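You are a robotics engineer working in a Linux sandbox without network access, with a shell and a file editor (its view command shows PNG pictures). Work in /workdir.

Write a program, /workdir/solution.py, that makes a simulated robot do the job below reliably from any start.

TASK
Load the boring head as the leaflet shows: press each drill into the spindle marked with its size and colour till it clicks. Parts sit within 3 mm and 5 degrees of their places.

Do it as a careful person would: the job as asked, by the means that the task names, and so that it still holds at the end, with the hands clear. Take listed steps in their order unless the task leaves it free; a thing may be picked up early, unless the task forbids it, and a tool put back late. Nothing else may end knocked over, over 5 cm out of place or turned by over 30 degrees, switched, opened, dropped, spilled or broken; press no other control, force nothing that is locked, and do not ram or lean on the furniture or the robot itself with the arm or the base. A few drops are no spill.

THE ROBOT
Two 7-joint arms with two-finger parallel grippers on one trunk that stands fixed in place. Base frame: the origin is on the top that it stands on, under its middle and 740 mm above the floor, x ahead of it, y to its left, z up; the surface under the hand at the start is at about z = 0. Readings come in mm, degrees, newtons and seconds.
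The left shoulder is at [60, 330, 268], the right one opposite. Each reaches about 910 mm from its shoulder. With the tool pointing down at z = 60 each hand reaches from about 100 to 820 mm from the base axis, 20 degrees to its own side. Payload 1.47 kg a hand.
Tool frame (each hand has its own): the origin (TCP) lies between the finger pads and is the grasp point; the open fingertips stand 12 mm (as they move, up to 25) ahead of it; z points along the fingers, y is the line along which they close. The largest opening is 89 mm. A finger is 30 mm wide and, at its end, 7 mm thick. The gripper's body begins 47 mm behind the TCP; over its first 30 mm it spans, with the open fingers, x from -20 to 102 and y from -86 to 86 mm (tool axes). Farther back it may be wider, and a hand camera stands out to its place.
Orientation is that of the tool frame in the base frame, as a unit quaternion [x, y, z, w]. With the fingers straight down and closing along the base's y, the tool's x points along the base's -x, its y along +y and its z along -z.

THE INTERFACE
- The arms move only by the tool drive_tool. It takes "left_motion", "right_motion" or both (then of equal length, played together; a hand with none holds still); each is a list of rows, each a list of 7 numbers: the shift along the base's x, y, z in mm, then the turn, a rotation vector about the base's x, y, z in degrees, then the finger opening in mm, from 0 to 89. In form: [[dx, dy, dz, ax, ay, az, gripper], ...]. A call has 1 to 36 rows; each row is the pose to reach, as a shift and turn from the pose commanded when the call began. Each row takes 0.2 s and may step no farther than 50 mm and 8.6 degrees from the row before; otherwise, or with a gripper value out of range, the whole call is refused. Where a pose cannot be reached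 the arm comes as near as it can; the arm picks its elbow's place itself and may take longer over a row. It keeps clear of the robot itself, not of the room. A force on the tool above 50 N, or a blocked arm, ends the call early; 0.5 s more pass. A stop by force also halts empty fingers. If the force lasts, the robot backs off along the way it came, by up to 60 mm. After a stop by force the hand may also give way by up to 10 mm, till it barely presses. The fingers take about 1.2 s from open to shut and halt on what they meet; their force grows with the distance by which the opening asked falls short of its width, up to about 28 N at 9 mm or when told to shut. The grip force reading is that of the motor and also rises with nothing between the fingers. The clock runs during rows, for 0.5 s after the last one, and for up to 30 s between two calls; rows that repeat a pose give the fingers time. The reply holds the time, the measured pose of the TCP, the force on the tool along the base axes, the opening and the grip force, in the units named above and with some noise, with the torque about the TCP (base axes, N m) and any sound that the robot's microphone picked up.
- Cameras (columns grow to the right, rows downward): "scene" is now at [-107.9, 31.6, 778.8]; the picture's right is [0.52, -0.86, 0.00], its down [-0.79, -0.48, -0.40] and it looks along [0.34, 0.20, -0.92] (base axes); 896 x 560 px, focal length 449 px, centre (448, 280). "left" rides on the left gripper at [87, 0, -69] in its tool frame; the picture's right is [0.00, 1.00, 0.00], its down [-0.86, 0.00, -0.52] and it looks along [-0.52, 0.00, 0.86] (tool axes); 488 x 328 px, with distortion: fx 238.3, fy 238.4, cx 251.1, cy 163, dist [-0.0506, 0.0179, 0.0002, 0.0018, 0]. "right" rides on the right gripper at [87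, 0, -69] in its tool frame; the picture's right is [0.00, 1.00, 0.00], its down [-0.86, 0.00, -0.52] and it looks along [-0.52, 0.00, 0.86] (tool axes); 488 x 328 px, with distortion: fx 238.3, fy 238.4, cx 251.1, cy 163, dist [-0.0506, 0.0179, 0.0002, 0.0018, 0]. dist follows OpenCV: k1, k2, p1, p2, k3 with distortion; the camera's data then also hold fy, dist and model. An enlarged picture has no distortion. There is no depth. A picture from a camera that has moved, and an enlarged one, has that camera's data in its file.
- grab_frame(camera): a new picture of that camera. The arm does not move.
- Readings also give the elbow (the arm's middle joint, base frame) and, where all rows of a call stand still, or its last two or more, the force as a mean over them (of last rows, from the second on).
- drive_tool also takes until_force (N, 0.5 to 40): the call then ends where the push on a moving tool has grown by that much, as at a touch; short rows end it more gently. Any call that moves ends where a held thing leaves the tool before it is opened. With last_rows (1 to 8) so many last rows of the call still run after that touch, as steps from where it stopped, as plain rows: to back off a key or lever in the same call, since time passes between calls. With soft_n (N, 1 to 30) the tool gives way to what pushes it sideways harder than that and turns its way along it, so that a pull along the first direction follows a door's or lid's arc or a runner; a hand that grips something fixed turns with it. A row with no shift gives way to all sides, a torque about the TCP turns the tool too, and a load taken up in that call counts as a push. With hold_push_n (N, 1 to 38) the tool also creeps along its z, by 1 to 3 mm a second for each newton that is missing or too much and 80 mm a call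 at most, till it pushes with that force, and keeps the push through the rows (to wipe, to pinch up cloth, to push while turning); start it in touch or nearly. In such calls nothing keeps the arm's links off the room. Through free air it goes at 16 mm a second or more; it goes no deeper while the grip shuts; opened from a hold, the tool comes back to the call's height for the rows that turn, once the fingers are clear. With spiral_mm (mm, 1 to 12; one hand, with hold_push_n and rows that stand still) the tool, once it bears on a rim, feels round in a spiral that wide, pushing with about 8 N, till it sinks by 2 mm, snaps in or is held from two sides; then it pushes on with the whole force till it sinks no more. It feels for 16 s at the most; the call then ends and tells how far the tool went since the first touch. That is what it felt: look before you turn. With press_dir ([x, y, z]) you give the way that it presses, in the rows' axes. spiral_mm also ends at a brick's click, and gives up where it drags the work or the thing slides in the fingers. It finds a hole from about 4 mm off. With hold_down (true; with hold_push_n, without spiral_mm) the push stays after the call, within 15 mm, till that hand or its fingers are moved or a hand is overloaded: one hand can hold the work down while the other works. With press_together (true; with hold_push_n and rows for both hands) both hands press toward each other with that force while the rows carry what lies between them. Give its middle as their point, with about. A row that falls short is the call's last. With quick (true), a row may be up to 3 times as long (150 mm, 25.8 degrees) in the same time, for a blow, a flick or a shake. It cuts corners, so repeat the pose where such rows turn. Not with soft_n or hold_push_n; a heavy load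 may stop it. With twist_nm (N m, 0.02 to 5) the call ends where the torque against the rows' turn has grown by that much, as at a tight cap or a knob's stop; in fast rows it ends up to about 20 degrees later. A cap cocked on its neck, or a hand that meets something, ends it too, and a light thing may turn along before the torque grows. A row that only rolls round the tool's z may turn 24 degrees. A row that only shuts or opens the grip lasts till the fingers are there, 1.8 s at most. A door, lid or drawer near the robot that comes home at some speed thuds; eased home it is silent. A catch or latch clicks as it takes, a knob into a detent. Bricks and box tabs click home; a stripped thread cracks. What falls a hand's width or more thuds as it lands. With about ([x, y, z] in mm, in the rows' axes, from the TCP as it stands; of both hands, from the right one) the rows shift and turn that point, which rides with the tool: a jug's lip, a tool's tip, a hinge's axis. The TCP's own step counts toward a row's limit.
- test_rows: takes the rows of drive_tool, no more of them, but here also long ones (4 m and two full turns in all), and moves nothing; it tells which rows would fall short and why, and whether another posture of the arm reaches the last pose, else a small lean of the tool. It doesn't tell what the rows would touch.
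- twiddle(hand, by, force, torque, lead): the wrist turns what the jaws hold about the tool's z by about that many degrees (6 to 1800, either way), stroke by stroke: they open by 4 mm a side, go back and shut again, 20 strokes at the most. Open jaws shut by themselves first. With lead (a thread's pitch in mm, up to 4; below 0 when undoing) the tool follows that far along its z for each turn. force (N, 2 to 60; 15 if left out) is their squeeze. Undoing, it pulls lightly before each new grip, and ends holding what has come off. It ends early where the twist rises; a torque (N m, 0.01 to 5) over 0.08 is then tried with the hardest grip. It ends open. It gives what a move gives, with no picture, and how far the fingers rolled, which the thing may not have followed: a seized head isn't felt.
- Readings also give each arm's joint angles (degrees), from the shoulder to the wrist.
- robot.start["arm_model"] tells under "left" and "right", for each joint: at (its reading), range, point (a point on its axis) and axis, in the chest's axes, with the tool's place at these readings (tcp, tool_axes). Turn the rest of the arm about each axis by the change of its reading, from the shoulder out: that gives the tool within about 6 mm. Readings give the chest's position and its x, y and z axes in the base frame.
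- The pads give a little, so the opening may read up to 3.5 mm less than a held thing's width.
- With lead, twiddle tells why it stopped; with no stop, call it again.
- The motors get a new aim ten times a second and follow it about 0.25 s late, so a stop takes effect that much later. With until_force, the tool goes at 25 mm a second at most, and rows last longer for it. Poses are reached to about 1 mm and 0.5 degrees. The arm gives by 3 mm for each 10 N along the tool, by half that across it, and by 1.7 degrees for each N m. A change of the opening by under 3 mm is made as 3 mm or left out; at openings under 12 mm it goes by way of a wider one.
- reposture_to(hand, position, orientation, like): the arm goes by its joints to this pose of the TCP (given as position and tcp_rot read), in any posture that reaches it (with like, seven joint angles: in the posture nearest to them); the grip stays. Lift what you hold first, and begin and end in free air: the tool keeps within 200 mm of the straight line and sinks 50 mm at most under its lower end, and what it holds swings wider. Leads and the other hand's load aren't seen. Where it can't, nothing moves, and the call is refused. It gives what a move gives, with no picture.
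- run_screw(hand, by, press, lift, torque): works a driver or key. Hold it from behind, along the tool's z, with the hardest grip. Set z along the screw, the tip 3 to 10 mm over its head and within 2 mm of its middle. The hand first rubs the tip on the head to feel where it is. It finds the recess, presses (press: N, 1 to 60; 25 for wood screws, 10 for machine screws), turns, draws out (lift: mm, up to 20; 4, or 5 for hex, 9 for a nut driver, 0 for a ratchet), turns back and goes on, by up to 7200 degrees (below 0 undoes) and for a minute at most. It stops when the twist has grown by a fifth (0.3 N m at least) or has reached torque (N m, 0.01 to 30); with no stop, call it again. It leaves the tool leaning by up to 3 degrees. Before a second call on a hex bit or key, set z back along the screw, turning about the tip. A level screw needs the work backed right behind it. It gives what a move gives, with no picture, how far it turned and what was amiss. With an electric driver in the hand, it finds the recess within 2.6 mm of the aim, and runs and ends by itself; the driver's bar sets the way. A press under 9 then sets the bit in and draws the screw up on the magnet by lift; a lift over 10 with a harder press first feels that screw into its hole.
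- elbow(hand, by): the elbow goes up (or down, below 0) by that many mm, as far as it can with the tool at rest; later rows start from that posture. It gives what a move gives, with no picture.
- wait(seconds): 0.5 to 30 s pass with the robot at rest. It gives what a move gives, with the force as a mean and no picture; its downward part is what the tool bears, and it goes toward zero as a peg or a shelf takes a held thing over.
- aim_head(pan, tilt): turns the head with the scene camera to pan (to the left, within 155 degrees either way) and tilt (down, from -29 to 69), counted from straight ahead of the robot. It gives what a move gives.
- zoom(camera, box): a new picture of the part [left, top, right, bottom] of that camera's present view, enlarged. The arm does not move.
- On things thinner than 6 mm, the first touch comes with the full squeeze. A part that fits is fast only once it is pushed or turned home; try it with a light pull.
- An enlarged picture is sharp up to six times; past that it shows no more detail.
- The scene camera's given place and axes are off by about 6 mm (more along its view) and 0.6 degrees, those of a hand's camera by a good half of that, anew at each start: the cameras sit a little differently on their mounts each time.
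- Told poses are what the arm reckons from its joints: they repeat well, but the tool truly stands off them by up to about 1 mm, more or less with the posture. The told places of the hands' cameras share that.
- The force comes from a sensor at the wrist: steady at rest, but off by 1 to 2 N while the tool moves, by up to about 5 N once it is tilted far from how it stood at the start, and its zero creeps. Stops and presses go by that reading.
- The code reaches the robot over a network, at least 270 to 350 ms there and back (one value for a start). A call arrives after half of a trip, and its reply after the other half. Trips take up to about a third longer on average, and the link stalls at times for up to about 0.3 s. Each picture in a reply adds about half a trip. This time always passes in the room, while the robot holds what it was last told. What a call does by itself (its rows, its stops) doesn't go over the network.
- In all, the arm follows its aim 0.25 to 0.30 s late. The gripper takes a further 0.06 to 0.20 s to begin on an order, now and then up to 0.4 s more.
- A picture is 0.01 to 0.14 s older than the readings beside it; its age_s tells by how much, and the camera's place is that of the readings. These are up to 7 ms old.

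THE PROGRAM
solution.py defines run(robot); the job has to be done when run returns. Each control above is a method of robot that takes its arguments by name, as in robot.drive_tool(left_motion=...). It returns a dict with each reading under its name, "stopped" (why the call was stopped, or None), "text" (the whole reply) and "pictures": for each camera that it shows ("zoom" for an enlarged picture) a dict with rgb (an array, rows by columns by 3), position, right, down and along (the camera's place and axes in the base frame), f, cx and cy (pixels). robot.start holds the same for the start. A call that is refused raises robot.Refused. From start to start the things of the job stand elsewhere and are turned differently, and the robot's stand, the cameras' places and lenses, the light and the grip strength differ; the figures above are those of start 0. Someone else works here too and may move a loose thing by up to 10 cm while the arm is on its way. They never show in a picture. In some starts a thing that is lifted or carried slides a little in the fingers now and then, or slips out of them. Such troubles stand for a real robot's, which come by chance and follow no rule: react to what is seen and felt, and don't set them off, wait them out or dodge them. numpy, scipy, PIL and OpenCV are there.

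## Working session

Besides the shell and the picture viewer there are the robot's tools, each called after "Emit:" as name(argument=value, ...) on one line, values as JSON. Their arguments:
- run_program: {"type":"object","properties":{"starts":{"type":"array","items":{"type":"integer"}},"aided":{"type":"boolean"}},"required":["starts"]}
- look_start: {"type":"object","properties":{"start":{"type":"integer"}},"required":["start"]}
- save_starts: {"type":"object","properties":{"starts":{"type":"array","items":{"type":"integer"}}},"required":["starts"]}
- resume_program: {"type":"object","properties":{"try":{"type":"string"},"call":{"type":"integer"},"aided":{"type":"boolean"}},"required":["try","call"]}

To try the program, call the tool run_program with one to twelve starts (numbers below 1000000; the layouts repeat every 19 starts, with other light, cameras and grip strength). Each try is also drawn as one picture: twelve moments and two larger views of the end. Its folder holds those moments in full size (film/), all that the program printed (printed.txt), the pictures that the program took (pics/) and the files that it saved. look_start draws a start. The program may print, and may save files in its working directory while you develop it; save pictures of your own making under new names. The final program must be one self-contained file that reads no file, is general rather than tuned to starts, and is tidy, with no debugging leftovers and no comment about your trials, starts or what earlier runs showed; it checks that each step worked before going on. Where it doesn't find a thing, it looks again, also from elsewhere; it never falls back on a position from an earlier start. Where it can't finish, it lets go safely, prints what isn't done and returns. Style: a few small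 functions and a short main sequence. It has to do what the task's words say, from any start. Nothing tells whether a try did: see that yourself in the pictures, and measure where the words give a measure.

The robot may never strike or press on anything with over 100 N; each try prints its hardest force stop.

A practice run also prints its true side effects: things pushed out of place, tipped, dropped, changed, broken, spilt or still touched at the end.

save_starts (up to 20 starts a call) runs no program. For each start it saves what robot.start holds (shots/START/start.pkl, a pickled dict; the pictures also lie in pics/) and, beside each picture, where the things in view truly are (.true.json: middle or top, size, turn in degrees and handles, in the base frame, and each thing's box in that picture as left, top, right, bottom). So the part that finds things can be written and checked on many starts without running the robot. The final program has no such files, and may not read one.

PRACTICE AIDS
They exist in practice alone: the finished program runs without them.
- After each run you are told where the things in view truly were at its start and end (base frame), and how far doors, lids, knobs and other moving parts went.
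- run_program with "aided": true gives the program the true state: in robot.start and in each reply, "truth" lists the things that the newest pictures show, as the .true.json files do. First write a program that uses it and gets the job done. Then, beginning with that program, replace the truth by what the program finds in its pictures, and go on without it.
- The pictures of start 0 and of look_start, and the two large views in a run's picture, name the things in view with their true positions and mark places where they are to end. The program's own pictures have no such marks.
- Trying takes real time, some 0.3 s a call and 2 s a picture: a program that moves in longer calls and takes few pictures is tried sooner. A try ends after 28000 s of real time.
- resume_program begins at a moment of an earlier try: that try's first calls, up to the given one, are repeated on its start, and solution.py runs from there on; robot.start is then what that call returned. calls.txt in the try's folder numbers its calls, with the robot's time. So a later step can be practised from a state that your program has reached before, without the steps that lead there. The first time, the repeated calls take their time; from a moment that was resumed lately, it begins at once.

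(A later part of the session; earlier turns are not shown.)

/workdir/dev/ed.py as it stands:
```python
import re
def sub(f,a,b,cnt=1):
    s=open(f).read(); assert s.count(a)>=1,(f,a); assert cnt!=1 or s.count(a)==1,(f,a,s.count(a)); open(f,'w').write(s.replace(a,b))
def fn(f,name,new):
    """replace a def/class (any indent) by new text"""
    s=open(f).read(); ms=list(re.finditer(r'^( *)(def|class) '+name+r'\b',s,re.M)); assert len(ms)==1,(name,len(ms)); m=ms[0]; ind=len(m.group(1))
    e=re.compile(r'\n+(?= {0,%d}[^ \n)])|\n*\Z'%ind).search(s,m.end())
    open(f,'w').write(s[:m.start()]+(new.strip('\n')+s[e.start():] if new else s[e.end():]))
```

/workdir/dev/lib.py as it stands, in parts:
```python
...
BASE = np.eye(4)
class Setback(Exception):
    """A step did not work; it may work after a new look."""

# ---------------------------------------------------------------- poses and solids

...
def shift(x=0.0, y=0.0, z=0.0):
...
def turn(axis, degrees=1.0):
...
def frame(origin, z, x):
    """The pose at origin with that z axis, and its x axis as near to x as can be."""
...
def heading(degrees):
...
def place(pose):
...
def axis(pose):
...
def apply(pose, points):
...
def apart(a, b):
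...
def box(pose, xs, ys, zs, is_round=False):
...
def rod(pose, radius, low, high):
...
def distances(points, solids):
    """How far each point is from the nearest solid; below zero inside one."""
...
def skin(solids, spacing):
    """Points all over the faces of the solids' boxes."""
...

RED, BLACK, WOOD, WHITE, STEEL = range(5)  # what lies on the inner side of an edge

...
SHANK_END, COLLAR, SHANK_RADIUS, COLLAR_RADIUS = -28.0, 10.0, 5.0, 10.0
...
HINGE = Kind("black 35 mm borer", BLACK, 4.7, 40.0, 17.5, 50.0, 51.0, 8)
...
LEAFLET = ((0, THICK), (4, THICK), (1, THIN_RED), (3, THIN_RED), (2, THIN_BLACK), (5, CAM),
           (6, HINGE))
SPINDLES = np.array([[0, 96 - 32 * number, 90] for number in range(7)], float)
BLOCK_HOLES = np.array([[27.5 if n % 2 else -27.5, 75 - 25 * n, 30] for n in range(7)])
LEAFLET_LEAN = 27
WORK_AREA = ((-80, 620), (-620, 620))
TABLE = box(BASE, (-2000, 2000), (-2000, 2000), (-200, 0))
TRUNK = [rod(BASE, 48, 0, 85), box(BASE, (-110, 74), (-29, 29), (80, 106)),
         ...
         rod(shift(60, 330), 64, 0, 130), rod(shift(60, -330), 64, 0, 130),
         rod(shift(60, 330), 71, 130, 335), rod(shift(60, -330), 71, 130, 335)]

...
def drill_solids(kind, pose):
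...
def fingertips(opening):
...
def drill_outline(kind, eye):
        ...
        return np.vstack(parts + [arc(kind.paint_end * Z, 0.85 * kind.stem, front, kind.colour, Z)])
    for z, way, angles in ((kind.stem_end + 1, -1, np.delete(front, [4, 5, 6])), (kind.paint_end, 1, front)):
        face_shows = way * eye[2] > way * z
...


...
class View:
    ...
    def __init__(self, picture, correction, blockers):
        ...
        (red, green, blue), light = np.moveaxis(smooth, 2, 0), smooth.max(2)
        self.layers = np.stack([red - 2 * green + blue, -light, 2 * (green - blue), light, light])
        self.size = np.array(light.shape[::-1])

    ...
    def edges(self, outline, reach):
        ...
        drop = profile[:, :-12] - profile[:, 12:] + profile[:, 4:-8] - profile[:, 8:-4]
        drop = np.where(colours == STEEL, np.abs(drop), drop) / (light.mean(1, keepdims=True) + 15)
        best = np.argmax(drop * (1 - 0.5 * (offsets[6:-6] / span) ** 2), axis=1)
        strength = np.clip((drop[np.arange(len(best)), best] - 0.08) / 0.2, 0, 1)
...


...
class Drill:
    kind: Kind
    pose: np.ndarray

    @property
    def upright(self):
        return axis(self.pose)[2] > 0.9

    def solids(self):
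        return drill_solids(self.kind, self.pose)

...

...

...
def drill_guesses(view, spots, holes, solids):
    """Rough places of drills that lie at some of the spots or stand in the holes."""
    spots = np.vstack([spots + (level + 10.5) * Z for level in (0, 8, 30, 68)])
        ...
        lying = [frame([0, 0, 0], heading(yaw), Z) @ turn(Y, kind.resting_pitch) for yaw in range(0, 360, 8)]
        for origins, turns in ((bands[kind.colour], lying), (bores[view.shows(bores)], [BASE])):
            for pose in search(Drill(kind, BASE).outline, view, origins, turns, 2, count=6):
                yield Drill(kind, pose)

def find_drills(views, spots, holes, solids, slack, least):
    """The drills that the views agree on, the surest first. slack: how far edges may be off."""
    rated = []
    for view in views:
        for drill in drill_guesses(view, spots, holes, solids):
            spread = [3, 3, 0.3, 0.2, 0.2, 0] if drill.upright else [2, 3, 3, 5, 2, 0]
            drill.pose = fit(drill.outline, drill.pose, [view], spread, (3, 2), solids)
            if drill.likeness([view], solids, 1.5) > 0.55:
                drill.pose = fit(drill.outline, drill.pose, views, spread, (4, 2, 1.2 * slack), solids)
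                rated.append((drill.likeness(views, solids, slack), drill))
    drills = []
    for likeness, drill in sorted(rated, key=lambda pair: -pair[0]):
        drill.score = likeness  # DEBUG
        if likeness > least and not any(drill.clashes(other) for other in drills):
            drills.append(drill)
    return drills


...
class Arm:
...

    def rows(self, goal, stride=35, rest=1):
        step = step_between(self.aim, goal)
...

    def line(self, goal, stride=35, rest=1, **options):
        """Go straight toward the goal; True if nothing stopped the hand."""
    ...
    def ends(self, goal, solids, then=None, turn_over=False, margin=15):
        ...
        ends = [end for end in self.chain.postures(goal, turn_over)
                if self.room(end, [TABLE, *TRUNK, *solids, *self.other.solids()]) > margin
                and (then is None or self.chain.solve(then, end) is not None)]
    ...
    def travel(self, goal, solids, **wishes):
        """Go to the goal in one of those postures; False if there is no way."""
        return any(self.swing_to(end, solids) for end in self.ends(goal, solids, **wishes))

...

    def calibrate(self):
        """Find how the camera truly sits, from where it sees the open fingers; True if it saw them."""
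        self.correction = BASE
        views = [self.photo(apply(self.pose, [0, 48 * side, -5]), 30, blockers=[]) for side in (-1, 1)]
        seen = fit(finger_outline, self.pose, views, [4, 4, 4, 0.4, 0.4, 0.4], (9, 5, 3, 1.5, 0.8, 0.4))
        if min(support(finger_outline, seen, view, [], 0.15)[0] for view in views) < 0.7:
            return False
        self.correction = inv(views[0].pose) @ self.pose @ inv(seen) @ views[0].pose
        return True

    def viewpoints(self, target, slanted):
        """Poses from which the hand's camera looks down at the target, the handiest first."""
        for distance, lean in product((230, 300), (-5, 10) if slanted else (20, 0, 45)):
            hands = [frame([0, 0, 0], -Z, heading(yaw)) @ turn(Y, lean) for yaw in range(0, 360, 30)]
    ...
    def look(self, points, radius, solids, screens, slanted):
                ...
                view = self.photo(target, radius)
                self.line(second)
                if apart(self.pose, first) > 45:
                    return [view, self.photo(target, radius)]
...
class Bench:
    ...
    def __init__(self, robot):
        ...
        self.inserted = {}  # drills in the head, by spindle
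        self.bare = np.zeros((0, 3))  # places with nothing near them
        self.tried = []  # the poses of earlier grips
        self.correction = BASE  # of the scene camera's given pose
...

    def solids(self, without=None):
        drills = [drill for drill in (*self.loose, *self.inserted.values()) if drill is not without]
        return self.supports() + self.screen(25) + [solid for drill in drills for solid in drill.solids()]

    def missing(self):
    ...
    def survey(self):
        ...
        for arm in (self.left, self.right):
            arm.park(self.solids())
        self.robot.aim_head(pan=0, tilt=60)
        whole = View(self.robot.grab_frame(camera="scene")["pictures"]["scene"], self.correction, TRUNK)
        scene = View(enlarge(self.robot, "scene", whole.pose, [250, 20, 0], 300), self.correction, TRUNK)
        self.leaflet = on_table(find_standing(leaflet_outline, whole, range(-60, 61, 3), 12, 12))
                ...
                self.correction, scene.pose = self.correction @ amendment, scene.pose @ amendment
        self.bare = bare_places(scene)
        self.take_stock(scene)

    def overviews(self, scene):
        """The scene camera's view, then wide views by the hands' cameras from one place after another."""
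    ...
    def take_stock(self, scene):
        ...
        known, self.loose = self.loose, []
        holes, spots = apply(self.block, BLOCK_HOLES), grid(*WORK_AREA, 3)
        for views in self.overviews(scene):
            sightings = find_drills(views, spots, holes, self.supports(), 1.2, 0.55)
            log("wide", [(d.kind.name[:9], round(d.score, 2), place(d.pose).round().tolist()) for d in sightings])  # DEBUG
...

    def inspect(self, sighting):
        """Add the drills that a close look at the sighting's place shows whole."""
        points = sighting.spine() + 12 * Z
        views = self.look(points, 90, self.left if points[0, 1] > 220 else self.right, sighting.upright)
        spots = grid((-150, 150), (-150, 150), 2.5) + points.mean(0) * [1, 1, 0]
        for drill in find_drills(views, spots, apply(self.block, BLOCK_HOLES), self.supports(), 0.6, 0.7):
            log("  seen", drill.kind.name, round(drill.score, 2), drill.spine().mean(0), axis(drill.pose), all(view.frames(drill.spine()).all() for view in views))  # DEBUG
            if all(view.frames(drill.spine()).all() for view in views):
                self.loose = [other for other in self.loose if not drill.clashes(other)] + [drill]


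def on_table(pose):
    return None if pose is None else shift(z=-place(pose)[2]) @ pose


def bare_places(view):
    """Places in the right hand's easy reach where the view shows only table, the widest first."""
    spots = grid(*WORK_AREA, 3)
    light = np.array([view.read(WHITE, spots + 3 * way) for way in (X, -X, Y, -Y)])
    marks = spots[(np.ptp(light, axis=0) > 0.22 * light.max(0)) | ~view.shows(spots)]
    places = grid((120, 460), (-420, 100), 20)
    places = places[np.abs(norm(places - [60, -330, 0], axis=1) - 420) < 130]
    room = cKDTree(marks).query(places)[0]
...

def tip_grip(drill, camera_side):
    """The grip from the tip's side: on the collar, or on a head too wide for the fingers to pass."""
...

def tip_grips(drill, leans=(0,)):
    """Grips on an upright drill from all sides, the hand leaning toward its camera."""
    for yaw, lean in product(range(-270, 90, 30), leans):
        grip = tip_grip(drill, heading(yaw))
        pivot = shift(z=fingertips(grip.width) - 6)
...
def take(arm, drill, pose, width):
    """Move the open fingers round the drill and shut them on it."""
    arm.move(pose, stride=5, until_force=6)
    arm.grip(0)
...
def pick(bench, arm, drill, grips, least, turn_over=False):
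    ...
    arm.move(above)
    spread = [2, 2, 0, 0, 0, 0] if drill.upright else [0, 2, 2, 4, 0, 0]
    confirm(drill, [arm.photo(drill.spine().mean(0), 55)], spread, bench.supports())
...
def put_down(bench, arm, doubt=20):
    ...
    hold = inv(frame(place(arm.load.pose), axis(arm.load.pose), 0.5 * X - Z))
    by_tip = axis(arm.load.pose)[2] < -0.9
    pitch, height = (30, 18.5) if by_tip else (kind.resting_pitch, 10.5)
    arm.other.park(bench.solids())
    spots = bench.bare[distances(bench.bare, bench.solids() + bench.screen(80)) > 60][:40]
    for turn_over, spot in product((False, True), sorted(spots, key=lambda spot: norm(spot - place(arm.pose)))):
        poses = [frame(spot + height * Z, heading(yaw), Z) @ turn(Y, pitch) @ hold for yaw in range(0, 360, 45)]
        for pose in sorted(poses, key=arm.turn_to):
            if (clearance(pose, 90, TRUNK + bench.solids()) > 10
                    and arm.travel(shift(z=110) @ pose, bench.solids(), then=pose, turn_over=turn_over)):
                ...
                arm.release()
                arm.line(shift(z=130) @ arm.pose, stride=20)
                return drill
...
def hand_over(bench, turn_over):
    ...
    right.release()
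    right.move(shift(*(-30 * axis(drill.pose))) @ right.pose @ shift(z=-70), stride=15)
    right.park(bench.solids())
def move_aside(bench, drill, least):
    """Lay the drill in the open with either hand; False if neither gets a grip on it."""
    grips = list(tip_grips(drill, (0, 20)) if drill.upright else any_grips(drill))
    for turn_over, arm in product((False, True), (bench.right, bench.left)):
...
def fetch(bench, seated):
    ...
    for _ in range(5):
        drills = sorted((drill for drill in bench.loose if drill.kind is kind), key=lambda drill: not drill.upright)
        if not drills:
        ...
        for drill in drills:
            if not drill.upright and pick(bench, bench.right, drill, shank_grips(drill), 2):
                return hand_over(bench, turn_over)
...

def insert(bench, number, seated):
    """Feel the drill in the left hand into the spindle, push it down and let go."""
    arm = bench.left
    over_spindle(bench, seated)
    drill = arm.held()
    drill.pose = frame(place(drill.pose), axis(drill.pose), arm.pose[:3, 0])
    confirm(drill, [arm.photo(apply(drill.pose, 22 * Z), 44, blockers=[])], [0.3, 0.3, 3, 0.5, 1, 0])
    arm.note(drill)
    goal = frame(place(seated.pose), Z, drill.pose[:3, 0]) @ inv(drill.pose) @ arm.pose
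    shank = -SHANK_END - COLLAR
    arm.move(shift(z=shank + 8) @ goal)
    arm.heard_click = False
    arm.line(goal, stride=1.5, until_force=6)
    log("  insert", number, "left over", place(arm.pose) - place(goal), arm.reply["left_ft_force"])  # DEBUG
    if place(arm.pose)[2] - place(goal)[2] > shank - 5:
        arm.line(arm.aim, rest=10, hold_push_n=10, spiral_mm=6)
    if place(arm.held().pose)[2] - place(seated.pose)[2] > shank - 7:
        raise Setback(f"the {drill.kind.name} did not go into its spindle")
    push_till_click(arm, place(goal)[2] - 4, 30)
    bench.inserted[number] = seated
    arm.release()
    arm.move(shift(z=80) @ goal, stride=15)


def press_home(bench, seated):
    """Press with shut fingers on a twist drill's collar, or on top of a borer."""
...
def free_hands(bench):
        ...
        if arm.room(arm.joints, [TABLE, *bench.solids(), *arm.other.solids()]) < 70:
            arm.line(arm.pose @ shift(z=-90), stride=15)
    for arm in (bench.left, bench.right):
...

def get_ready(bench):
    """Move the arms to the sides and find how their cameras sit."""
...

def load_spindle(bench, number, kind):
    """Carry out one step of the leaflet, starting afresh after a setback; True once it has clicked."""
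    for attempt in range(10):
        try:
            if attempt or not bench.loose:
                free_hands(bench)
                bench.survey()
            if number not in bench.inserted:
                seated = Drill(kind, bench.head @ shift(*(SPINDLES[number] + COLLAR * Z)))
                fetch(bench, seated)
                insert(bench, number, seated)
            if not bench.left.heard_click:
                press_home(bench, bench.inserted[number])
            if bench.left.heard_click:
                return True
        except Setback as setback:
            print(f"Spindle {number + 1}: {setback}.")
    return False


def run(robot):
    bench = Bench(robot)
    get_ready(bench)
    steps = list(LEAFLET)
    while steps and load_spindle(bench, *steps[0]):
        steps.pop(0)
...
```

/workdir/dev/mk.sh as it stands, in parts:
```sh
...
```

View /tmp/s.png

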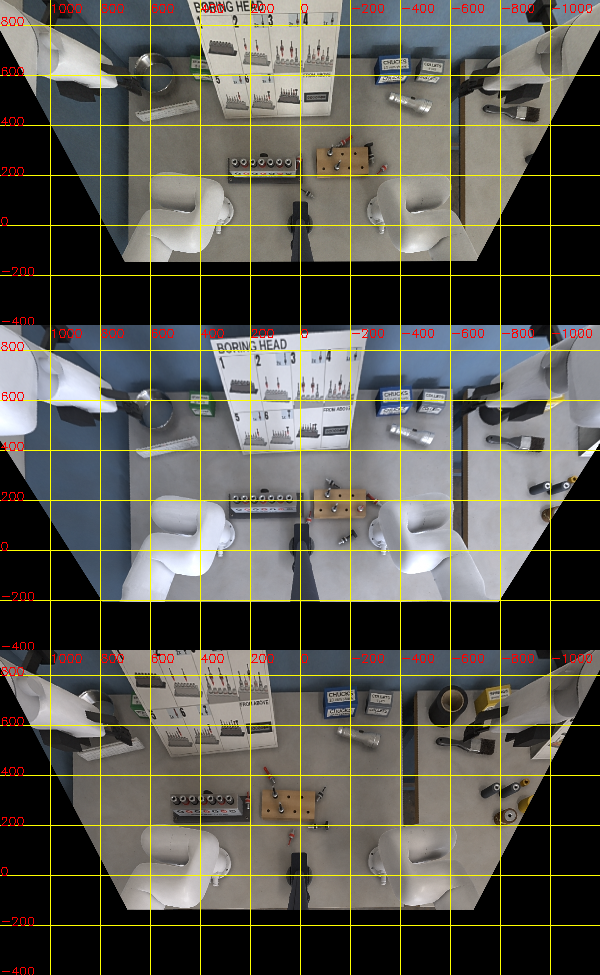

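```bash
cd /workdir/dev && mkdir -p old19 && cp [a-f]_*.py old19/ && python3 - <<'E'
from ed import *
# shapes
sub('b_shapes.py','RED, BLACK, WOOD, WHITE, STEEL = range(5)','RED, BLACK, WOOD, WHITE = range(4)')
sub('b_shapes.py','rod(shift(60, 330), 71, 130, 335), rod(shift(60, -330), 71, 130, 335)','rod(shift(60, 330), 67, 130, 335), rod(shift(60, -330), 67, 130, 335)')
sub('b_shapes.py','''    for z, way, angles in ((kind.stem_end''','''    if eye[2] - kind.tip > 0.5 * norm(eye[:2]):
        return np.vstack(parts + [circle(49.5 * Z, 9.5, kind.colour, 19)])
    for z, way, angles in ((kind.stem_end''')
# vision
sub('c_vision.py','2 * (green - blue), light, light])','2 * (green - blue), light])')
sub('c_vision.py','''        drop = np.where(colours == STEEL, np.abs(drop), drop) / (light.mean(1, keepdims=True) + 15)
''','''        drop /= light.mean(1, keepdims=True) + 15
''')
sub('c_vision.py','''    pose: np.ndarray

    @property
    def upright(self):
        return axis(self.pose)[2] > 0.9
''','''    pose: np.ndarray
    score: float = 0.0

    @property
    def stance(self):
        """1 if it stands tip up, -1 if it stands on its head, 0 if it lies."""
        return int(axis(self.pose)[2] / 0.9)
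''')
sub('c_vision.py','''        for origins, turns in ((bands[kind.colour], lying), (bores[view.shows(bores)], [BASE])):
''','''        ways = [(bands[kind.colour], lying), (bores[view.shows(bores)], [BASE])]
        if kind is HINGE:
            ways.append((spots + kind.stem_end * Z, [turn(X, 180)]))
        for origins, turns in ways:
''')
sub('c_vision.py','"""Rough places of drills that lie at some of the spots or stand in the holes."""','"""Rough places of drills that rest at some of the spots or stand in the holes."""')
fn('c_vision.py','find_drills','''
def find_drills(views, spots, holes, solids, slack, least):
    """The drills that the views agree on, the surest first. slack: how far edges may be off."""
    rated, drills = [], []
    for view in views:
        for drill in drill_guesses(view, spots, holes, solids):
            spread = [3, 3, 0.3, 0.2, 0.2, 0] if drill.stance else [2, 3, 3, 5, 2, 0]
            drill.pose = fit(drill.outline, drill.pose, [view], spread, (3, 2), solids)
            if drill.likeness([view], solids, 1.5) > 0.55:
                drill.pose = fit(drill.outline, drill.pose, views, spread, (4, 2, 1.2 * slack), solids)
                drill.score = drill.likeness(views, solids, slack)
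                rated.append(drill)
    for drill in sorted(rated, key=lambda drill: -drill.score):
        if drill.score > least and not any(map(drill.clashes, drills)):
            drills.append(drill)
    return drills
''')
# arm
sub('d_arm.py','def rows(self, goal, stride=35, rest=1)','def rows(self, goal, stride=15, rest=1)')
sub('d_arm.py','def line(self, goal, stride=35, rest=1','def line(self, goal, stride=15, rest=1')
fn('d_arm.py','move','''
    def move(self, goal, force=12):
        """Go slowly and straight to the goal; nothing may be in the way."""
        if not self.line(goal, 5, until_force=force) or apart(self.pose, goal) > 3:
            raise Setback(f"the {self.side} hand was stopped on its way")
''')
sub('d_arm.py','if self.room(end, [TABLE, *TRUNK, *solids, *self.other.solids()]) > margin','if self.room(end, [TABLE, *TRUNK, *solids]) > margin')
sub('d_arm.py','''        return any(self.swing_to(end, solids) for end in self.ends(goal, solids, **wishes))''','''        ends = self.ends(goal, solids + self.other.solids(), **wishes)
        return any(self.swing_to(end, solids) for end in ends)''')
sub('d_arm.py','''                self.line(second)
''','''                self.line(second, until_force=12)
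''')
fn('d_arm.py','calibrate','''
    def calibrate(self):
        """Find how the camera truly sits, from where it sees the open fingers."""
        self.grip(89)
        for _ in range(4):
            views = [self.photo(apply(self.pose, [0, 48 * side, -5]), 30, blockers=[]) for side in (-1, 1)]
            seen = fit(finger_outline, self.pose, views, [4, 4, 4, 0.4, 0.4, 0.4], (9, 5, 3, 1.5, 0.8, 0.4))
            if min(support(finger_outline, seen, view, [], 0.15)[0] for view in views) > 0.7:
                self.correction = inv(views[0].pose) @ self.pose @ inv(seen) @ views[0].pose
                return
            log("recalibrate", self.side)  # DEBUG
            self.line(shift(15, 0, 10) @ self.pose @ turn(Y, -10), rest=2)
''')
# bench
sub('e_bench.py','''    def solids(self, without=None):
        drills = [drill for drill in (*self.loose, *self.inserted.values()) if drill is not without]
        return self.supports() + self.screen(25) + [solid for drill in drills for solid in drill.solids()]
''','''    def walls(self):
        """The edges of the bench that the head is bolted to; till it is found, the arms keep close."""
        far, left = (570, 670) if self.head is None else place(self.head)[:2] + [400, 530]
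        whole = (-2000, 2000)
        return [box(BASE, (far, 2000), whole, whole), box(BASE, whole, (left, 2000), whole)]

    def solids(self, without=None):
        drills = [drill.solids() for drill in (*self.loose, *self.inserted.values()) if drill is not without]
        return [*self.walls(), *self.supports(), *self.screen(25), *chain(*drills)]

    def holes(self):
        """Where a loose drill may stand: in the block, or in a spindle, home or on its catch."""
        free = apply(self.head, np.delete(SPINDLES, list(self.inserted), axis=0))
        return np.vstack([apply(self.block, BLOCK_HOLES), free, free + CATCH * Z])
''')
sub('b_shapes.py','BLOCK_HOLES =','CATCH = 4.0  # how far above its seat a drill rests till it is pressed home\nBLOCK_HOLES =')
sub('e_bench.py','''            arm.park(self.solids())
        self.robot.aim_head''','''            arm.park(self.solids())
            if arm.correction is BASE:
                arm.calibrate()
        self.robot.aim_head''')
sub('e_bench.py','''        self.bare = bare_places(scene)
        self.take_stock(scene)
''','''        self.take_stock(scene)
        self.marks = table_marks(scene, self.loose)
''')
sub('e_bench.py','''        self.bare = np.zeros((0, 3))  # places with nothing near them
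''','''        self.marks = None  # where the table is not bare
''')
sub('e_bench.py','''        holes, spots = apply(self.block, BLOCK_HOLES), grid(*WORK_AREA, 3)
''','''        spots = grid(*WORK_AREA, 3)
        spots = spots[distances(spots, self.walls()) > 60]
''')
sub('e_bench.py','find_drills(views, spots, holes, self.supports(), 1.2, 0.55)','find_drills(views, spots, self.holes(), self.supports(), 1.2, 0.55)')
fn('e_bench.py','inspect','''
    def inspect(self, sighting):
        """Add the drills that a close look at the sighting's place shows whole."""
        points = sighting.spine() + 12 * Z
        views = self.look(points, 90, self.left if points[0, 1] > 220 else self.right, bool(sighting.stance))
        spots = grid((-150, 150), (-150, 150), 2.5) + points.mean(0) * [1, 1, 0]
        for drill in find_drills(views, spots, self.holes(), self.supports(), 0.6, 0.7):
            log("  seen", drill.kind.name, round(drill.score, 2), drill.spine().mean(0), axis(drill.pose), all(view.frames(drill.spine()).all() for view in views))  # DEBUG
            rivals = list(filter(drill.clashes, self.loose))
            if (all(view.frames(drill.spine()).all() for view in views)
                    and all(drill.score > rival.score - 0.1 for rival in rivals)
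                    and not any(map(drill.clashes, self.inserted.values()))):
                self.loose = [other for other in self.loose if other not in rivals] + [drill]

    def bare_places(self, near):
        """Bare places in the right hand's easy reach: the roomy ones first, and of those the nearest."""
        places = grid((120, 480), (-420, 160), 30)
        places = places[np.abs(norm(places - [60, -330, 0], axis=1) - 420) < 150]
        room = np.minimum(self.marks.query(places)[0] + 10, distances(places, self.solids() + self.screen(80)))
        order = np.lexsort([norm(places - near, axis=1), -np.minimum(room, 65)])
        return places[order[:np.sum(room > 35)]]
''')
s=open('e_bench.py').read()
i=s.index('def bare_places(view)'); j=s.index('# ------',i)
s=s[:i]+'''def table_marks(view, drills):
    """The places where the view shows anything but bare table or those drills."""
    spots = grid(*WORK_AREA, 3)
    light = np.array([view.read(WHITE, spots + 3 * way) for way in (X, -X, Y, -Y)])
    marks = spots[(np.ptp(light, axis=0) > 0.22 * light.max(0)) | ~view.shows(spots)]
    return cKDTree(marks[distances(marks, [solid for drill in drills for solid in drill.solids()]) > 25])


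'''+s[j:]
open('e_bench.py','w').write(s)
fn('e_bench.py','tip_grip','''
def end_grip(drill, camera_side, end=1):
    """The grip from the tip's side (end -1: the shank's), on the collar or on a head that is wider."""
    kind, by_head = drill.kind, end * drill.kind.cutter > COLLAR_RADIUS
    width, reach = (2 * kind.cutter, kind.stem_end - 10) if by_head else (2 * COLLAR_RADIUS, -4)
    origin = apply(drill.pose, end * (reach + fingertips(width)) * Z)
    return Grip(frame(origin, -end * axis(drill.pose), camera_side), width, width + 16)
''')
sub('e_bench.py','def tip_grips(','def top_grips(')
sub('e_bench.py','Grips on an upright drill','Grips on a standing drill')
sub('e_bench.py','grip = tip_grip(drill, heading(yaw))','grip = end_grip(drill, heading(yaw), drill.stance)')
# task
sub('f_task.py','tip_grips(','top_grips(',0); sub('f_task.py','tip_grip(','end_grip(',0)
sub('f_task.py','arm.move(pose, stride=5, until_force=6)','arm.move(pose, force=6)')
sub('f_task.py','if drill.upright else [0, 2','if drill.stance else [0, 2')
sub('f_task.py','if drill.upright else any_grips','if drill.stance else any_grips')
sub('f_task.py','key=lambda drill: not drill.upright)','key=lambda drill: -drill.stance)')
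sub('f_task.py','if not drill.upright and pick','if drill.stance == 0 and pick')
sub('f_task.py','''if drill.upright and any(pick(bench, bench.left, drill, top_grips(drill), 1, turned)
''','''if drill.stance == 1 and any(pick(bench, bench.left, drill, top_grips(drill), 1, turned)
    ''')
sub('f_task.py','''    by_tip = axis(arm.load.pose)[2] < -0.9
    pitch, height = (30, 18.5) if by_tip else (kind.resting_pitch, 10.5)
''','''    pitch = -30 * arm.load.stance or kind.resting_pitch
    lying = [frame([0, 0, 0], heading(yaw), Z) @ turn(Y, pitch) for yaw in range(0, 360, 45)]
    height = -skin(drill_solids(kind, lying[0]), 20)[:, 2].min()
''')
sub('f_task.py','''    spots = bench.bare[distances(bench.bare, bench.solids() + bench.screen(80)) > 60][:40]
    for turn_over, spot in product((False, True), sorted(spots, key=lambda spot: norm(spot - place(arm.pose)))):
        poses = [frame(spot + height * Z, heading(yaw), Z) @ turn(Y, pitch) @ hold for yaw in range(0, 360, 45)]
        for pose in sorted(poses, key=arm.turn_to):
''','''    for turn_over, (x, y, _) in product((False, True), bench.bare_places(place(arm.pose))):
        for pose in sorted(shift(x, y, height) @ lying @ hold, key=arm.turn_to):
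''')
sub('f_task.py','arm.line(shift(z=130) @ arm.pose, stride=20)','arm.line(shift(z=130) @ arm.pose)')
sub('f_task.py','right.pose @ shift(z=-70), stride=15)','right.pose @ shift(z=-70))')
sub('f_task.py','arm.line(arm.pose @ shift(z=-90), stride=15)','arm.line(arm.pose @ shift(z=-90))')
fn('f_task.py','insert','''
def insert(bench, number, seated):
    """Feel the drill in the left hand into the spindle, push it down and let go; True if it clicked."""
    arm, shank = bench.left, -SHANK_END - COLLAR
    over_spindle(bench, seated)
    drill = arm.held()
    drill.pose = frame(place(drill.pose), axis(drill.pose), arm.pose[:3, 0])
    confirm(drill, [arm.photo(apply(drill.pose, 22 * Z), 44, blockers=[])], [0.3, 0.3, 3, 0.5, 1, 0])
    arm.note(drill)
    goal = frame(place(seated.pose), Z, drill.pose[:3, 0]) @ inv(drill.pose) @ arm.pose
    arm.move(shift(z=shank + 8) @ goal)
    arm.heard_click = False
    arm.line(goal, stride=1.5, until_force=6)
    log("  insert", number, "left over", place(arm.pose) - place(goal), arm.reply["left_ft_force"])  # DEBUG
    if apart(arm.pose, goal) > shank - 7:
        arm.line(arm.aim, rest=10, hold_push_n=10, spiral_mm=6)
    if apart(arm.pose, goal) > shank - 6 and not arm.heard_click:
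        raise Setback(f"the {drill.kind.name} did not go into its spindle")
    push_till_click(arm, place(goal)[2] - 4, 30)
    bench.inserted[number] = seated
    arm.release()
    arm.line(shift(z=80) @ goal)
    return arm.heard_click
''')
fn('f_task.py','press_home','''
def press_home(bench, number):
    """Press with shut fingers on a twist drill's collar, or on top of a borer; True once it is home."""
    arm, seated = bench.left, bench.inserted[number]
    arm.grip(50)
    pose, drill = over_spindle(bench, seated).pose, Drill(seated.kind, shift(z=CATCH) @ seated.pose)
    del bench.inserted[number]
    confirm(drill, [arm.photo(apply(drill.pose, 22 * Z), 55)], [0.3, 0.3, 3, 0.5, 0.5, 0])
    bench.inserted[number] = seated
    shoulder = drill.kind.tip if drill.kind.cutter > SHANK_RADIUS else COLLAR
    pose[2, 3] = place(seated.pose)[2] + shoulder + fingertips(5)
    arm.move(shift(z=16) @ pose)
    arm.grip(0)
    arm.line(pose, stride=1.5, until_force=6)
    log("  press", place(arm.pose) - place(pose), arm.width)  # DEBUG
    push_till_click(arm, place(pose)[2] - 4, 40)
    sunk = place(arm.pose)[2] < place(pose)[2] + 1
    log("  pressed", place(arm.pose) - place(pose), arm.force)  # DEBUG
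    arm.grip(36)
    arm.line(shift(z=75) @ pose)
    return arm.heard_click or sunk
''')
fn('f_task.py','get_ready','')
fn('f_task.py','load_spindle','''
def load_spindle(bench, number, kind):
    """Carry out one step of the leaflet, starting afresh after a setback; True once the drill is home."""
    for attempt in range(10):
        try:
            if attempt or not bench.loose:
                free_hands(bench)
                bench.survey()
            if number not in bench.inserted:
                seated = Drill(kind, bench.head @ shift(*(SPINDLES[number] + COLLAR * Z)))
                fetch(bench, seated)
                if insert(bench, number, seated):
                    return True
            if press_home(bench, number):
                return True
        except Setback as setback:
            print(f"Spindle {number + 1}: {setback}.")
    return False
''')
sub('f_task.py','''    bench = Bench(robot)
    get_ready(bench)
    steps = list(LEAFLET)
''','''    bench, steps = Bench(robot), list(LEAFLET)
    for arm in (bench.left, bench.right):
        x, _, z = place(arm.pose)
        arm.line(shift(min(0, 350 - x), 0, 380 - z) @ arm.pose)
''')
E
./mk.sh; python3 chk.py lib.py | grep -v 'unused local'; grep -n 'upright' lib.py; sed -n '/^def free_hands/,$p' f_task.py; cat exp.py
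```

```text
UNDEFINED trace in line
UNDEFINED log in swing_to
UNDEFINED log in come_over
UNDEFINED log in take_posture
UNDEFINED trace in take_posture
UNDEFINED log in park
UNDEFINED log in calibrate
UNDEFINED log in survey
UNDEFINED yaw in survey
UNDEFINED log in locate_head
UNDEFINED yaw in locate_head
UNDEFINED log in locate_block
UNDEFINED yaw in locate_block
UNDEFINED log in take_stock
UNDEFINED log in inspect
UNDEFINED log in confirm
UNDEFINED snap in confirm
UNDEFINED log in take
UNDEFINED log in pick
UNDEFINED log in put_down
UNDEFINED log in push_till_click
UNDEFINED log in insert
UNDEFINED log in press_home
unused globals {'run'}
lines 1313 longest 225
def free_hands(bench):
    """Draw both hands back from the work and lay down what they hold."""
    for arm in (bench.left, bench.right):
        if arm.opening == 0:
            arm.line(arm.aim, rest=5)
            if arm.load is None or arm.width < 2:
                arm.release()
        if arm.room(arm.joints, [TABLE, *bench.solids(), *arm.other.solids()]) < 70:
            arm.line(arm.pose @ shift(z=-90))
    for arm in (bench.left, bench.right):
        if arm.load:
            arm.load_width = arm.width
            put_down(bench, arm, doubt=60)


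def load_spindle(bench, number, kind):
    """Carry out one step of the leaflet, starting afresh after a setback; True once the drill is home."""
    for attempt in range(10):
        try:
            if attempt or not bench.loose:
                free_hands(bench)
                bench.survey()
            if number not in bench.inserted:
                seated = Drill(kind, bench.head @ shift(*(SPINDLES[number] + COLLAR * Z)))
                fetch(bench, seated)
                if insert(bench, number, seated):
                    return True
            if press_home(bench, number):
                return True
        except Setback as setback:
            print(f"Spindle {number + 1}: {setback}.")
    return False


def run(robot):
    bench, steps = Bench(robot), list(LEAFLET)
    for arm in (bench.left, bench.right):
        x, _, z = place(arm.pose)
        arm.line(shift(min(0, 350 - x), 0, 380 - z) @ arm.pose)
    while steps and load_spindle(bench, *steps[0]):
        steps.pop(0)
    try:
        free_hands(bench)
        for arm in (bench.left, bench.right):
            arm.park(bench.solids())
    except Setback as setback:
        print(f"At the end, {setback}.")
    for number, kind in steps:
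        print(f"Not done: the {kind.name} is not home in spindle {number + 1}.")
    if not steps:
        print("All seven drills are home.")
def run(robot):
    ch=Chain(MODEL,'left')
    st={'r':robot.start}
    J=lambda: np.array(st['r']['left_joint angles'])
    def go1(j):
        goal=ch.forward(np.array(j,float))[0]
        try:
            st['r']=robot.reposture_to(hand='left',position=place(goal).tolist(),orientation=Rotation.from_matrix(goal[:3,:3]).as_quat().tolist(),like=list(map(float,j)))
            return True
        except robot.Refused as e: return False
    def go(j):
        return go1(j) or (effort(J(),j)>40 and go((J()+j)/2) and go(j))
    for sw,roll in ((-35,150),(0,150),(-60,150),(35,-150),(60,-150)):
        log('family',sw,roll, go(straightened(J())), go(np.array([20,-48,0,131,160*np.sign(roll),0,0.])), go(np.array([20,-48,0,131,160*np.sign(roll),-70,0.])))
        for x,y in ((220,200),(220,258),(220,330),(170,204),(170,236)):
          for side in (-1,1):
            goal=frame([x,y,240],-Z,side*Y)
            facing=-np.degrees(np.arctan2(y-330,x-60))
            seed=np.array([facing-sw,-20,sw,130,roll,-50,0.]); pose,_,axes=ch.forward(seed); seed[6]=step_between(pose,goal)[3:]@axes[6]
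            j=ch.solve(goal,seed)
            if j is None: log('  no IK',x,y,side); continue
            low=ch.solve(shift(z=-125)@goal,j)
            ok=go(j)
            t=robot.test_rows(left_motion=[[0,0,-25*k,0,0,0,0] for k in range(1,6)])['text'][:200] if ok else ''
            log('  ',x,y,side,ok,j.round(),J().round(),None if low is None else low.round(),t)
        go(folded(J()))
```

```bash
cd /workdir/dev && cat > t12.py <<'E'
from rd import *
import time
run=Run('019_start63'); b=world((220,140,0),(239.3,-165.8,-3.1),(510,93,1.3))
b.inserted={n:Drill(k,b.head@shift(*(SPINDLES[n]+10*Z))) for n,k in LEAFLET[:6]}
spots=grid(*WORK_AREA,3); spots=spots[distances(spots,b.walls())>60]
print([n for n in run.ns if 420<n<500])
ims=[]
for ns,side,slack in (((425,),None,1.2),((459,461),'right',1.2),((459,461),'right',.6),((478,480),'left',.6)):
    vs=[run.view(n,side) for n in ns]
    for v in vs: v.blockers=TRUNK+b.screen()
    t=time.time(); ds=find_drills(vs,spots,b.holes(),b.supports(),slack,.55)
    print(ns,round(time.time()-t,1),[(d.kind.name,round(d.score,2),place(d.pose),d.stance) for d in ds]); ims.append(cv2.resize(draw(vs[0],ds),(732,492)))
cv2.imwrite('/tmp/s.png',np.vstack([np.hstack(ims[:2]),np.hstack(ims[2:])]))
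E
python3 t12.py; cat t3.py
```

```text
[425, 428, 432, 434, 437, 439, 445, 447, 450, 452, 455, 457, 459, 461, 464, 466, 469, 471, 473, 475, 478, 481, 484, 486, 488, 490, 492, 494, 497, 499]
(425,) 5.0 [('black 35 mm borer', np.float64(0.86), array([366.4, -50.6,  50.5]), -1), ('black 8 mm drill', np.float64(0.69), array([199.9, 105.7,  78.3]), 0), ('black 35 mm borer', np.float64(0.63), array([198.3, 253.7,  77.7]), 0), ('black 8 mm drill', np.float64(0.59), array([240.6, 137.8,  76.1]), 0)]
(459, 461) 6.7 []
(459, 461) 6.6 []
import os; os.environ['OMP_NUM_THREADS']='1'; os.environ['OPENBLAS_NUM_THREADS']='1'
from tu import *
from multiprocessing import Pool
A=pickle.load(open('all.pkl','rb'))
NM={THICK:'thick drill',THIN_RED:'thin drill',THIN_BLACK:'thin drill',CAM:'cam borer',HINGE:'hinge borer'}
def mid(x): return apply(x.pose,Z*(x.kind.tip+SHANK_END)/2)
def one(n):
    d=A[n]; out=[]; T=[t for t in d['truth'] if t['name'] in NM.values()]
    sol=head_solids(d['head'])+block_solids(d['block'])
    for k,(t,sd,pics,B) in enumerate(d['drills']):
        vs=[View(p,d['C'][sd],TRUNK+leaflet_solids(d['leaflet'])+[Solid(*s) for s in b]) for p,b in zip(pics,B)]
        c=t['centre']; t0=time.time()
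        ds=find_drills(vs,grid((c[0]-120,c[0]+120),(c[1]-120,c[1]+120),2.5),apply(d['block'],BLOCK_HOLES),sol,.6)
        R=[]
        for x in ds:
            e=min((mid(x)-u['centre'] for u in T if u['name']==NM[x.kind]),key=norm); R.append((x,e,norm(mid(x)-c)<4))
        out.append((n,k,t,R,time.time()-t0))
    return out
if __name__=='__main__':
    res=sum(Pool(2).map(one,list(A)),[]); pickle.dump(res,open('t3.pkl','wb')); E={};ims=[]
    for n,k,t,R,dt in res:
        tg=[(x,e) for x,e,i in R if i and norm(e)<4]; bad=[(x.kind.name[:8],round(float(x.score),2),round(float(norm(e)))) for x,e,i in R if norm(e)>=3]
        for x,e in tg: E.setdefault(x.kind.name,[]).append(np.r_[e,e@axis(x.pose),x.score])
        if not tg or bad or tg[0][0].score<.7:
            print(n,k,t['name'],[round(float(x.score),2) for x,e in tg],'bad',bad)
            if not tg or tg[0][0].score<.6 or any(b[1]>.62 for b in bad):
                _,sd,pics,B=A[n]['drills'][k]
                for p in pics:
                    v=View(p,A[n]['C'][sd],[]); im=p['rgb'].copy(); cv2.putText(im,f'{n} {k}',(5,20),0,.6,(255,255,0))
                    for x,e,i in R: draw(im,v,x.outline,x.pose,(0,255,0) if norm(e)<3 else (255,0,255))
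                    ims.append(im)
    for k,v in E.items(): print(k,len(v),np.mean(v,0),np.std(v,0),np.min(v,0)[-1])
    print(np.mean([r[-1] for r in res]),len(ims))
    if ims: sheet(ims[:16],4)Traceback (most recent call last):
  File "/workdir/dev/t12.py", line 9, in <module>
    vs=[run.view(n,side) for n in ns]
        ~~~~~~~~^^^^^^^^
  File "/workdir/dev/rd.py", line 15, in view
    def view(s,n,side=None): return View(pic(s.files[n]),s.cor.get(side,BASE),[])
                                             ~~~~~~~^^^
KeyError: 480
```

```bash
cd /workdir/dev && python3 - <<'E'
from ed import *
sub('f_task.py','''            if number not in bench.inserted:
                seated = Drill(kind, bench.head @ shift(*(SPINDLES[number] + COLLAR * Z)))
''','''            seated = Drill(kind, bench.head @ shift(*(SPINDLES[number] + COLLAR * Z)))
            if any(map(seated.matches, bench.loose)):
                bench.loose = [drill for drill in bench.loose if not seated.matches(drill)]
                bench.inserted[number] = seated
            if number not in bench.inserted:
''')
E
./mk.sh debug; grep -n 'zoom\|grab\|aim_head' ../runs/019_start63/calls.txt | awk -F: '{print $2}' | awk '$2>785 && $2<815' | cut -c1-100; awk '$2>788 && $2<800' ../runs/019_start63/calls.txt | cut -c1-100
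```

```text
380 798.2 s aim_head
381 798.5 s grab_frame
382 799.1 s zoom
376 790.3 s reposture_to
377 792.3 s drive_tool
378 793.8 s drive_tool
379 796.9 s reposture_to
380 798.2 s aim_head
381 798.5 s grab_frame
382 799.1 s zoom
```

```bash
cd /workdir/dev && head -c 600 model.txt; echo; cat >> z_debug.py <<E
$(cat model.txt)
_run = run
def run(robot):
    if robot.start['time'] > 1:
        robot.start.setdefault('arm_model', MODEL['arm_model'])
        robot.start['pictures'] = {c: robot.grab_frame(camera=c)['pictures'][c] for c in ('scene', 'left', 'right')}
    _run(robot)
E
./mk.sh debug; python3 -c "import sys; sys.path.insert(0,'..'); import solution"
```

```text
MODEL={'arm_model': {'left': {'at': [82.8, -42.86, -45.69, 121.42, -29.36, 91.38, -134.84], 'range': [[-175.0, 175.0], [-116.0, 118.0], [-175.0, 175.0], [-3.0, 181.0], [-175.0, 175.0], [-95.0, 178.0], [-175.0, 175.0]], 'point': [[60.0, 330.0, 0.0], [60.0, 330.0, 0.0], [35.0, 527.7, 214.8], [75.7, 505.8, 239.8], [342.8, 290.8, 315.4], [342.8, 290.8, 315.4], [396.6, 237.2, 218.4]], 'axis': [[0.0, 0.0, -1.0], [0.9921, 0.1253, 0.0], [0.0853, -0.6748, -0.733], [0.6272, 0.608, -0.4868], [-0.7051, 0.7087, -0.0233], [0.7089, 0.7053, 0.004], [-0.0023, -0.0033, 1.0]], 'slides': [False, False, False, Fal
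```

Emit:
resume_program(try="019_start63", call=379)

```text
start 63: the program ran to its end; ended at 2528 s after 663 calls; force stops 0; side effects: none; picture: runs/020_start63/film.png
truly, at the start (base frame, mm): thick drill middle [221.0, -141.0, 55.0], turned -88.0 degrees; thin drill middle [225.0, -328.0, 10.0], turned -48.0 degrees; thin drill middle [131.0, -27.0, 10.0], turned -123.0 degrees; thin drill middle [252.0, 6.0, 18.0], turned -15.0 degrees; thick drill middle [275.0, -114.0, 55.0], turned -88.0 degrees; cam borer middle [336.0, -176.0, 10.0], turned 18.0 degrees; hinge borer middle [285.0, -280.0, 13.0], turned 104.0 degrees; boring head leaflet middle [533.0, 94.0, 133.0], turned -88.0 degrees; torch middle [490.0, -430.0, 22.0], turned -110.0 degrees; collet box middle [610.0, -510.0, 20.0], turned -97.0 degrees; chuck box middle [610.0, -360.0, 25.0], turned -86.0 degrees; drill block middle [249.0, -165.0, 15.0], turned -88.0 degrees; duct tape middle [590.0, -770.0, 24.0], turned -90.0 degrees; stop pin box middle [610.0, 380.0, 23.0], turned -95.0 degrees
truly, at the end (base frame, mm): thick drill middle [220.0, 236.0, 120.0], turned -58.0 degrees; thin drill middle [220.0, 204.0, 106.0], turned -13.0 degrees; thin drill middle [220.0, 171.0, 106.0], turned -11.0 degrees; thin drill middle [275.0, 11.0, 10.0], turned 83.0 degrees; thick drill middle [220.0, 108.0, 114.0], turned -85.0 degrees; cam borer middle [220.0, 76.0, 109.0], turned -11.0 degrees; hinge borer middle [292.0, -517.0, 13.0], turned -173.0 degrees; folding rule middle [450.0, 520.0, 17.0], turned -78.0 degrees; torch middle [490.0, -430.0, 22.0], turned -110.0 degrees; drill block middle [249.0, -165.0, 15.0], turned -88.0 degrees; steel parts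 dish middle [580.0, 560.0, 21.0], turned -90.0 degrees; stop pin box middle [610.0, 380.0, 23.0], turned -95.0 degrees; chuck box middle [610.0, -360.0, 25.0], turned -86.0 degrees
Spindle 1: the boring head was not found.
Spindle 1: the boring head was not found.
Spindle 1: the boring head was not found.
Spindle 1: the boring head was not found.
Spindle 1: the boring head was not found.
Spindle 1: the boring head was not found.
Spindle 1: the boring head was not found.
Spindle 1: the boring head was not found.
Spindle 1: the boring head was not found.
Spindle 1: the boring head was not found.
Not done: the black 8 mm drill is not home in spindle 1.
Not done: the black 8 mm drill is not home in spindle 5.
Not done: the red 5 mm drill is not home in spindle 2.
Not done: the red 5 mm drill is not home in spindle 4.
Not done: the black 5 mm drill is not home in spindle 3.
Not done: the red 15 mm borer is not home in spindle 6.
Not done: the black 35 mm borer is not home in spindle 7.
```

```bash
cd /workdir/dev && sed -i 's/^CATCH = 4.0/CATCH = 5.5/' b_shapes.py && sed -i '/^MODEL=/,$d' z_debug.py && sed -i 's/sunk = place(arm.pose)\[2\] < place(pose)\[2\] + 1$/sunk = place(arm.pose)[2] < place(pose)[2] + 0.5/' f_task.py && ./mk.sh debug; python3 -c "import sys; sys.path.insert(0,'..'); import solution"
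```

```text
(no output)
```

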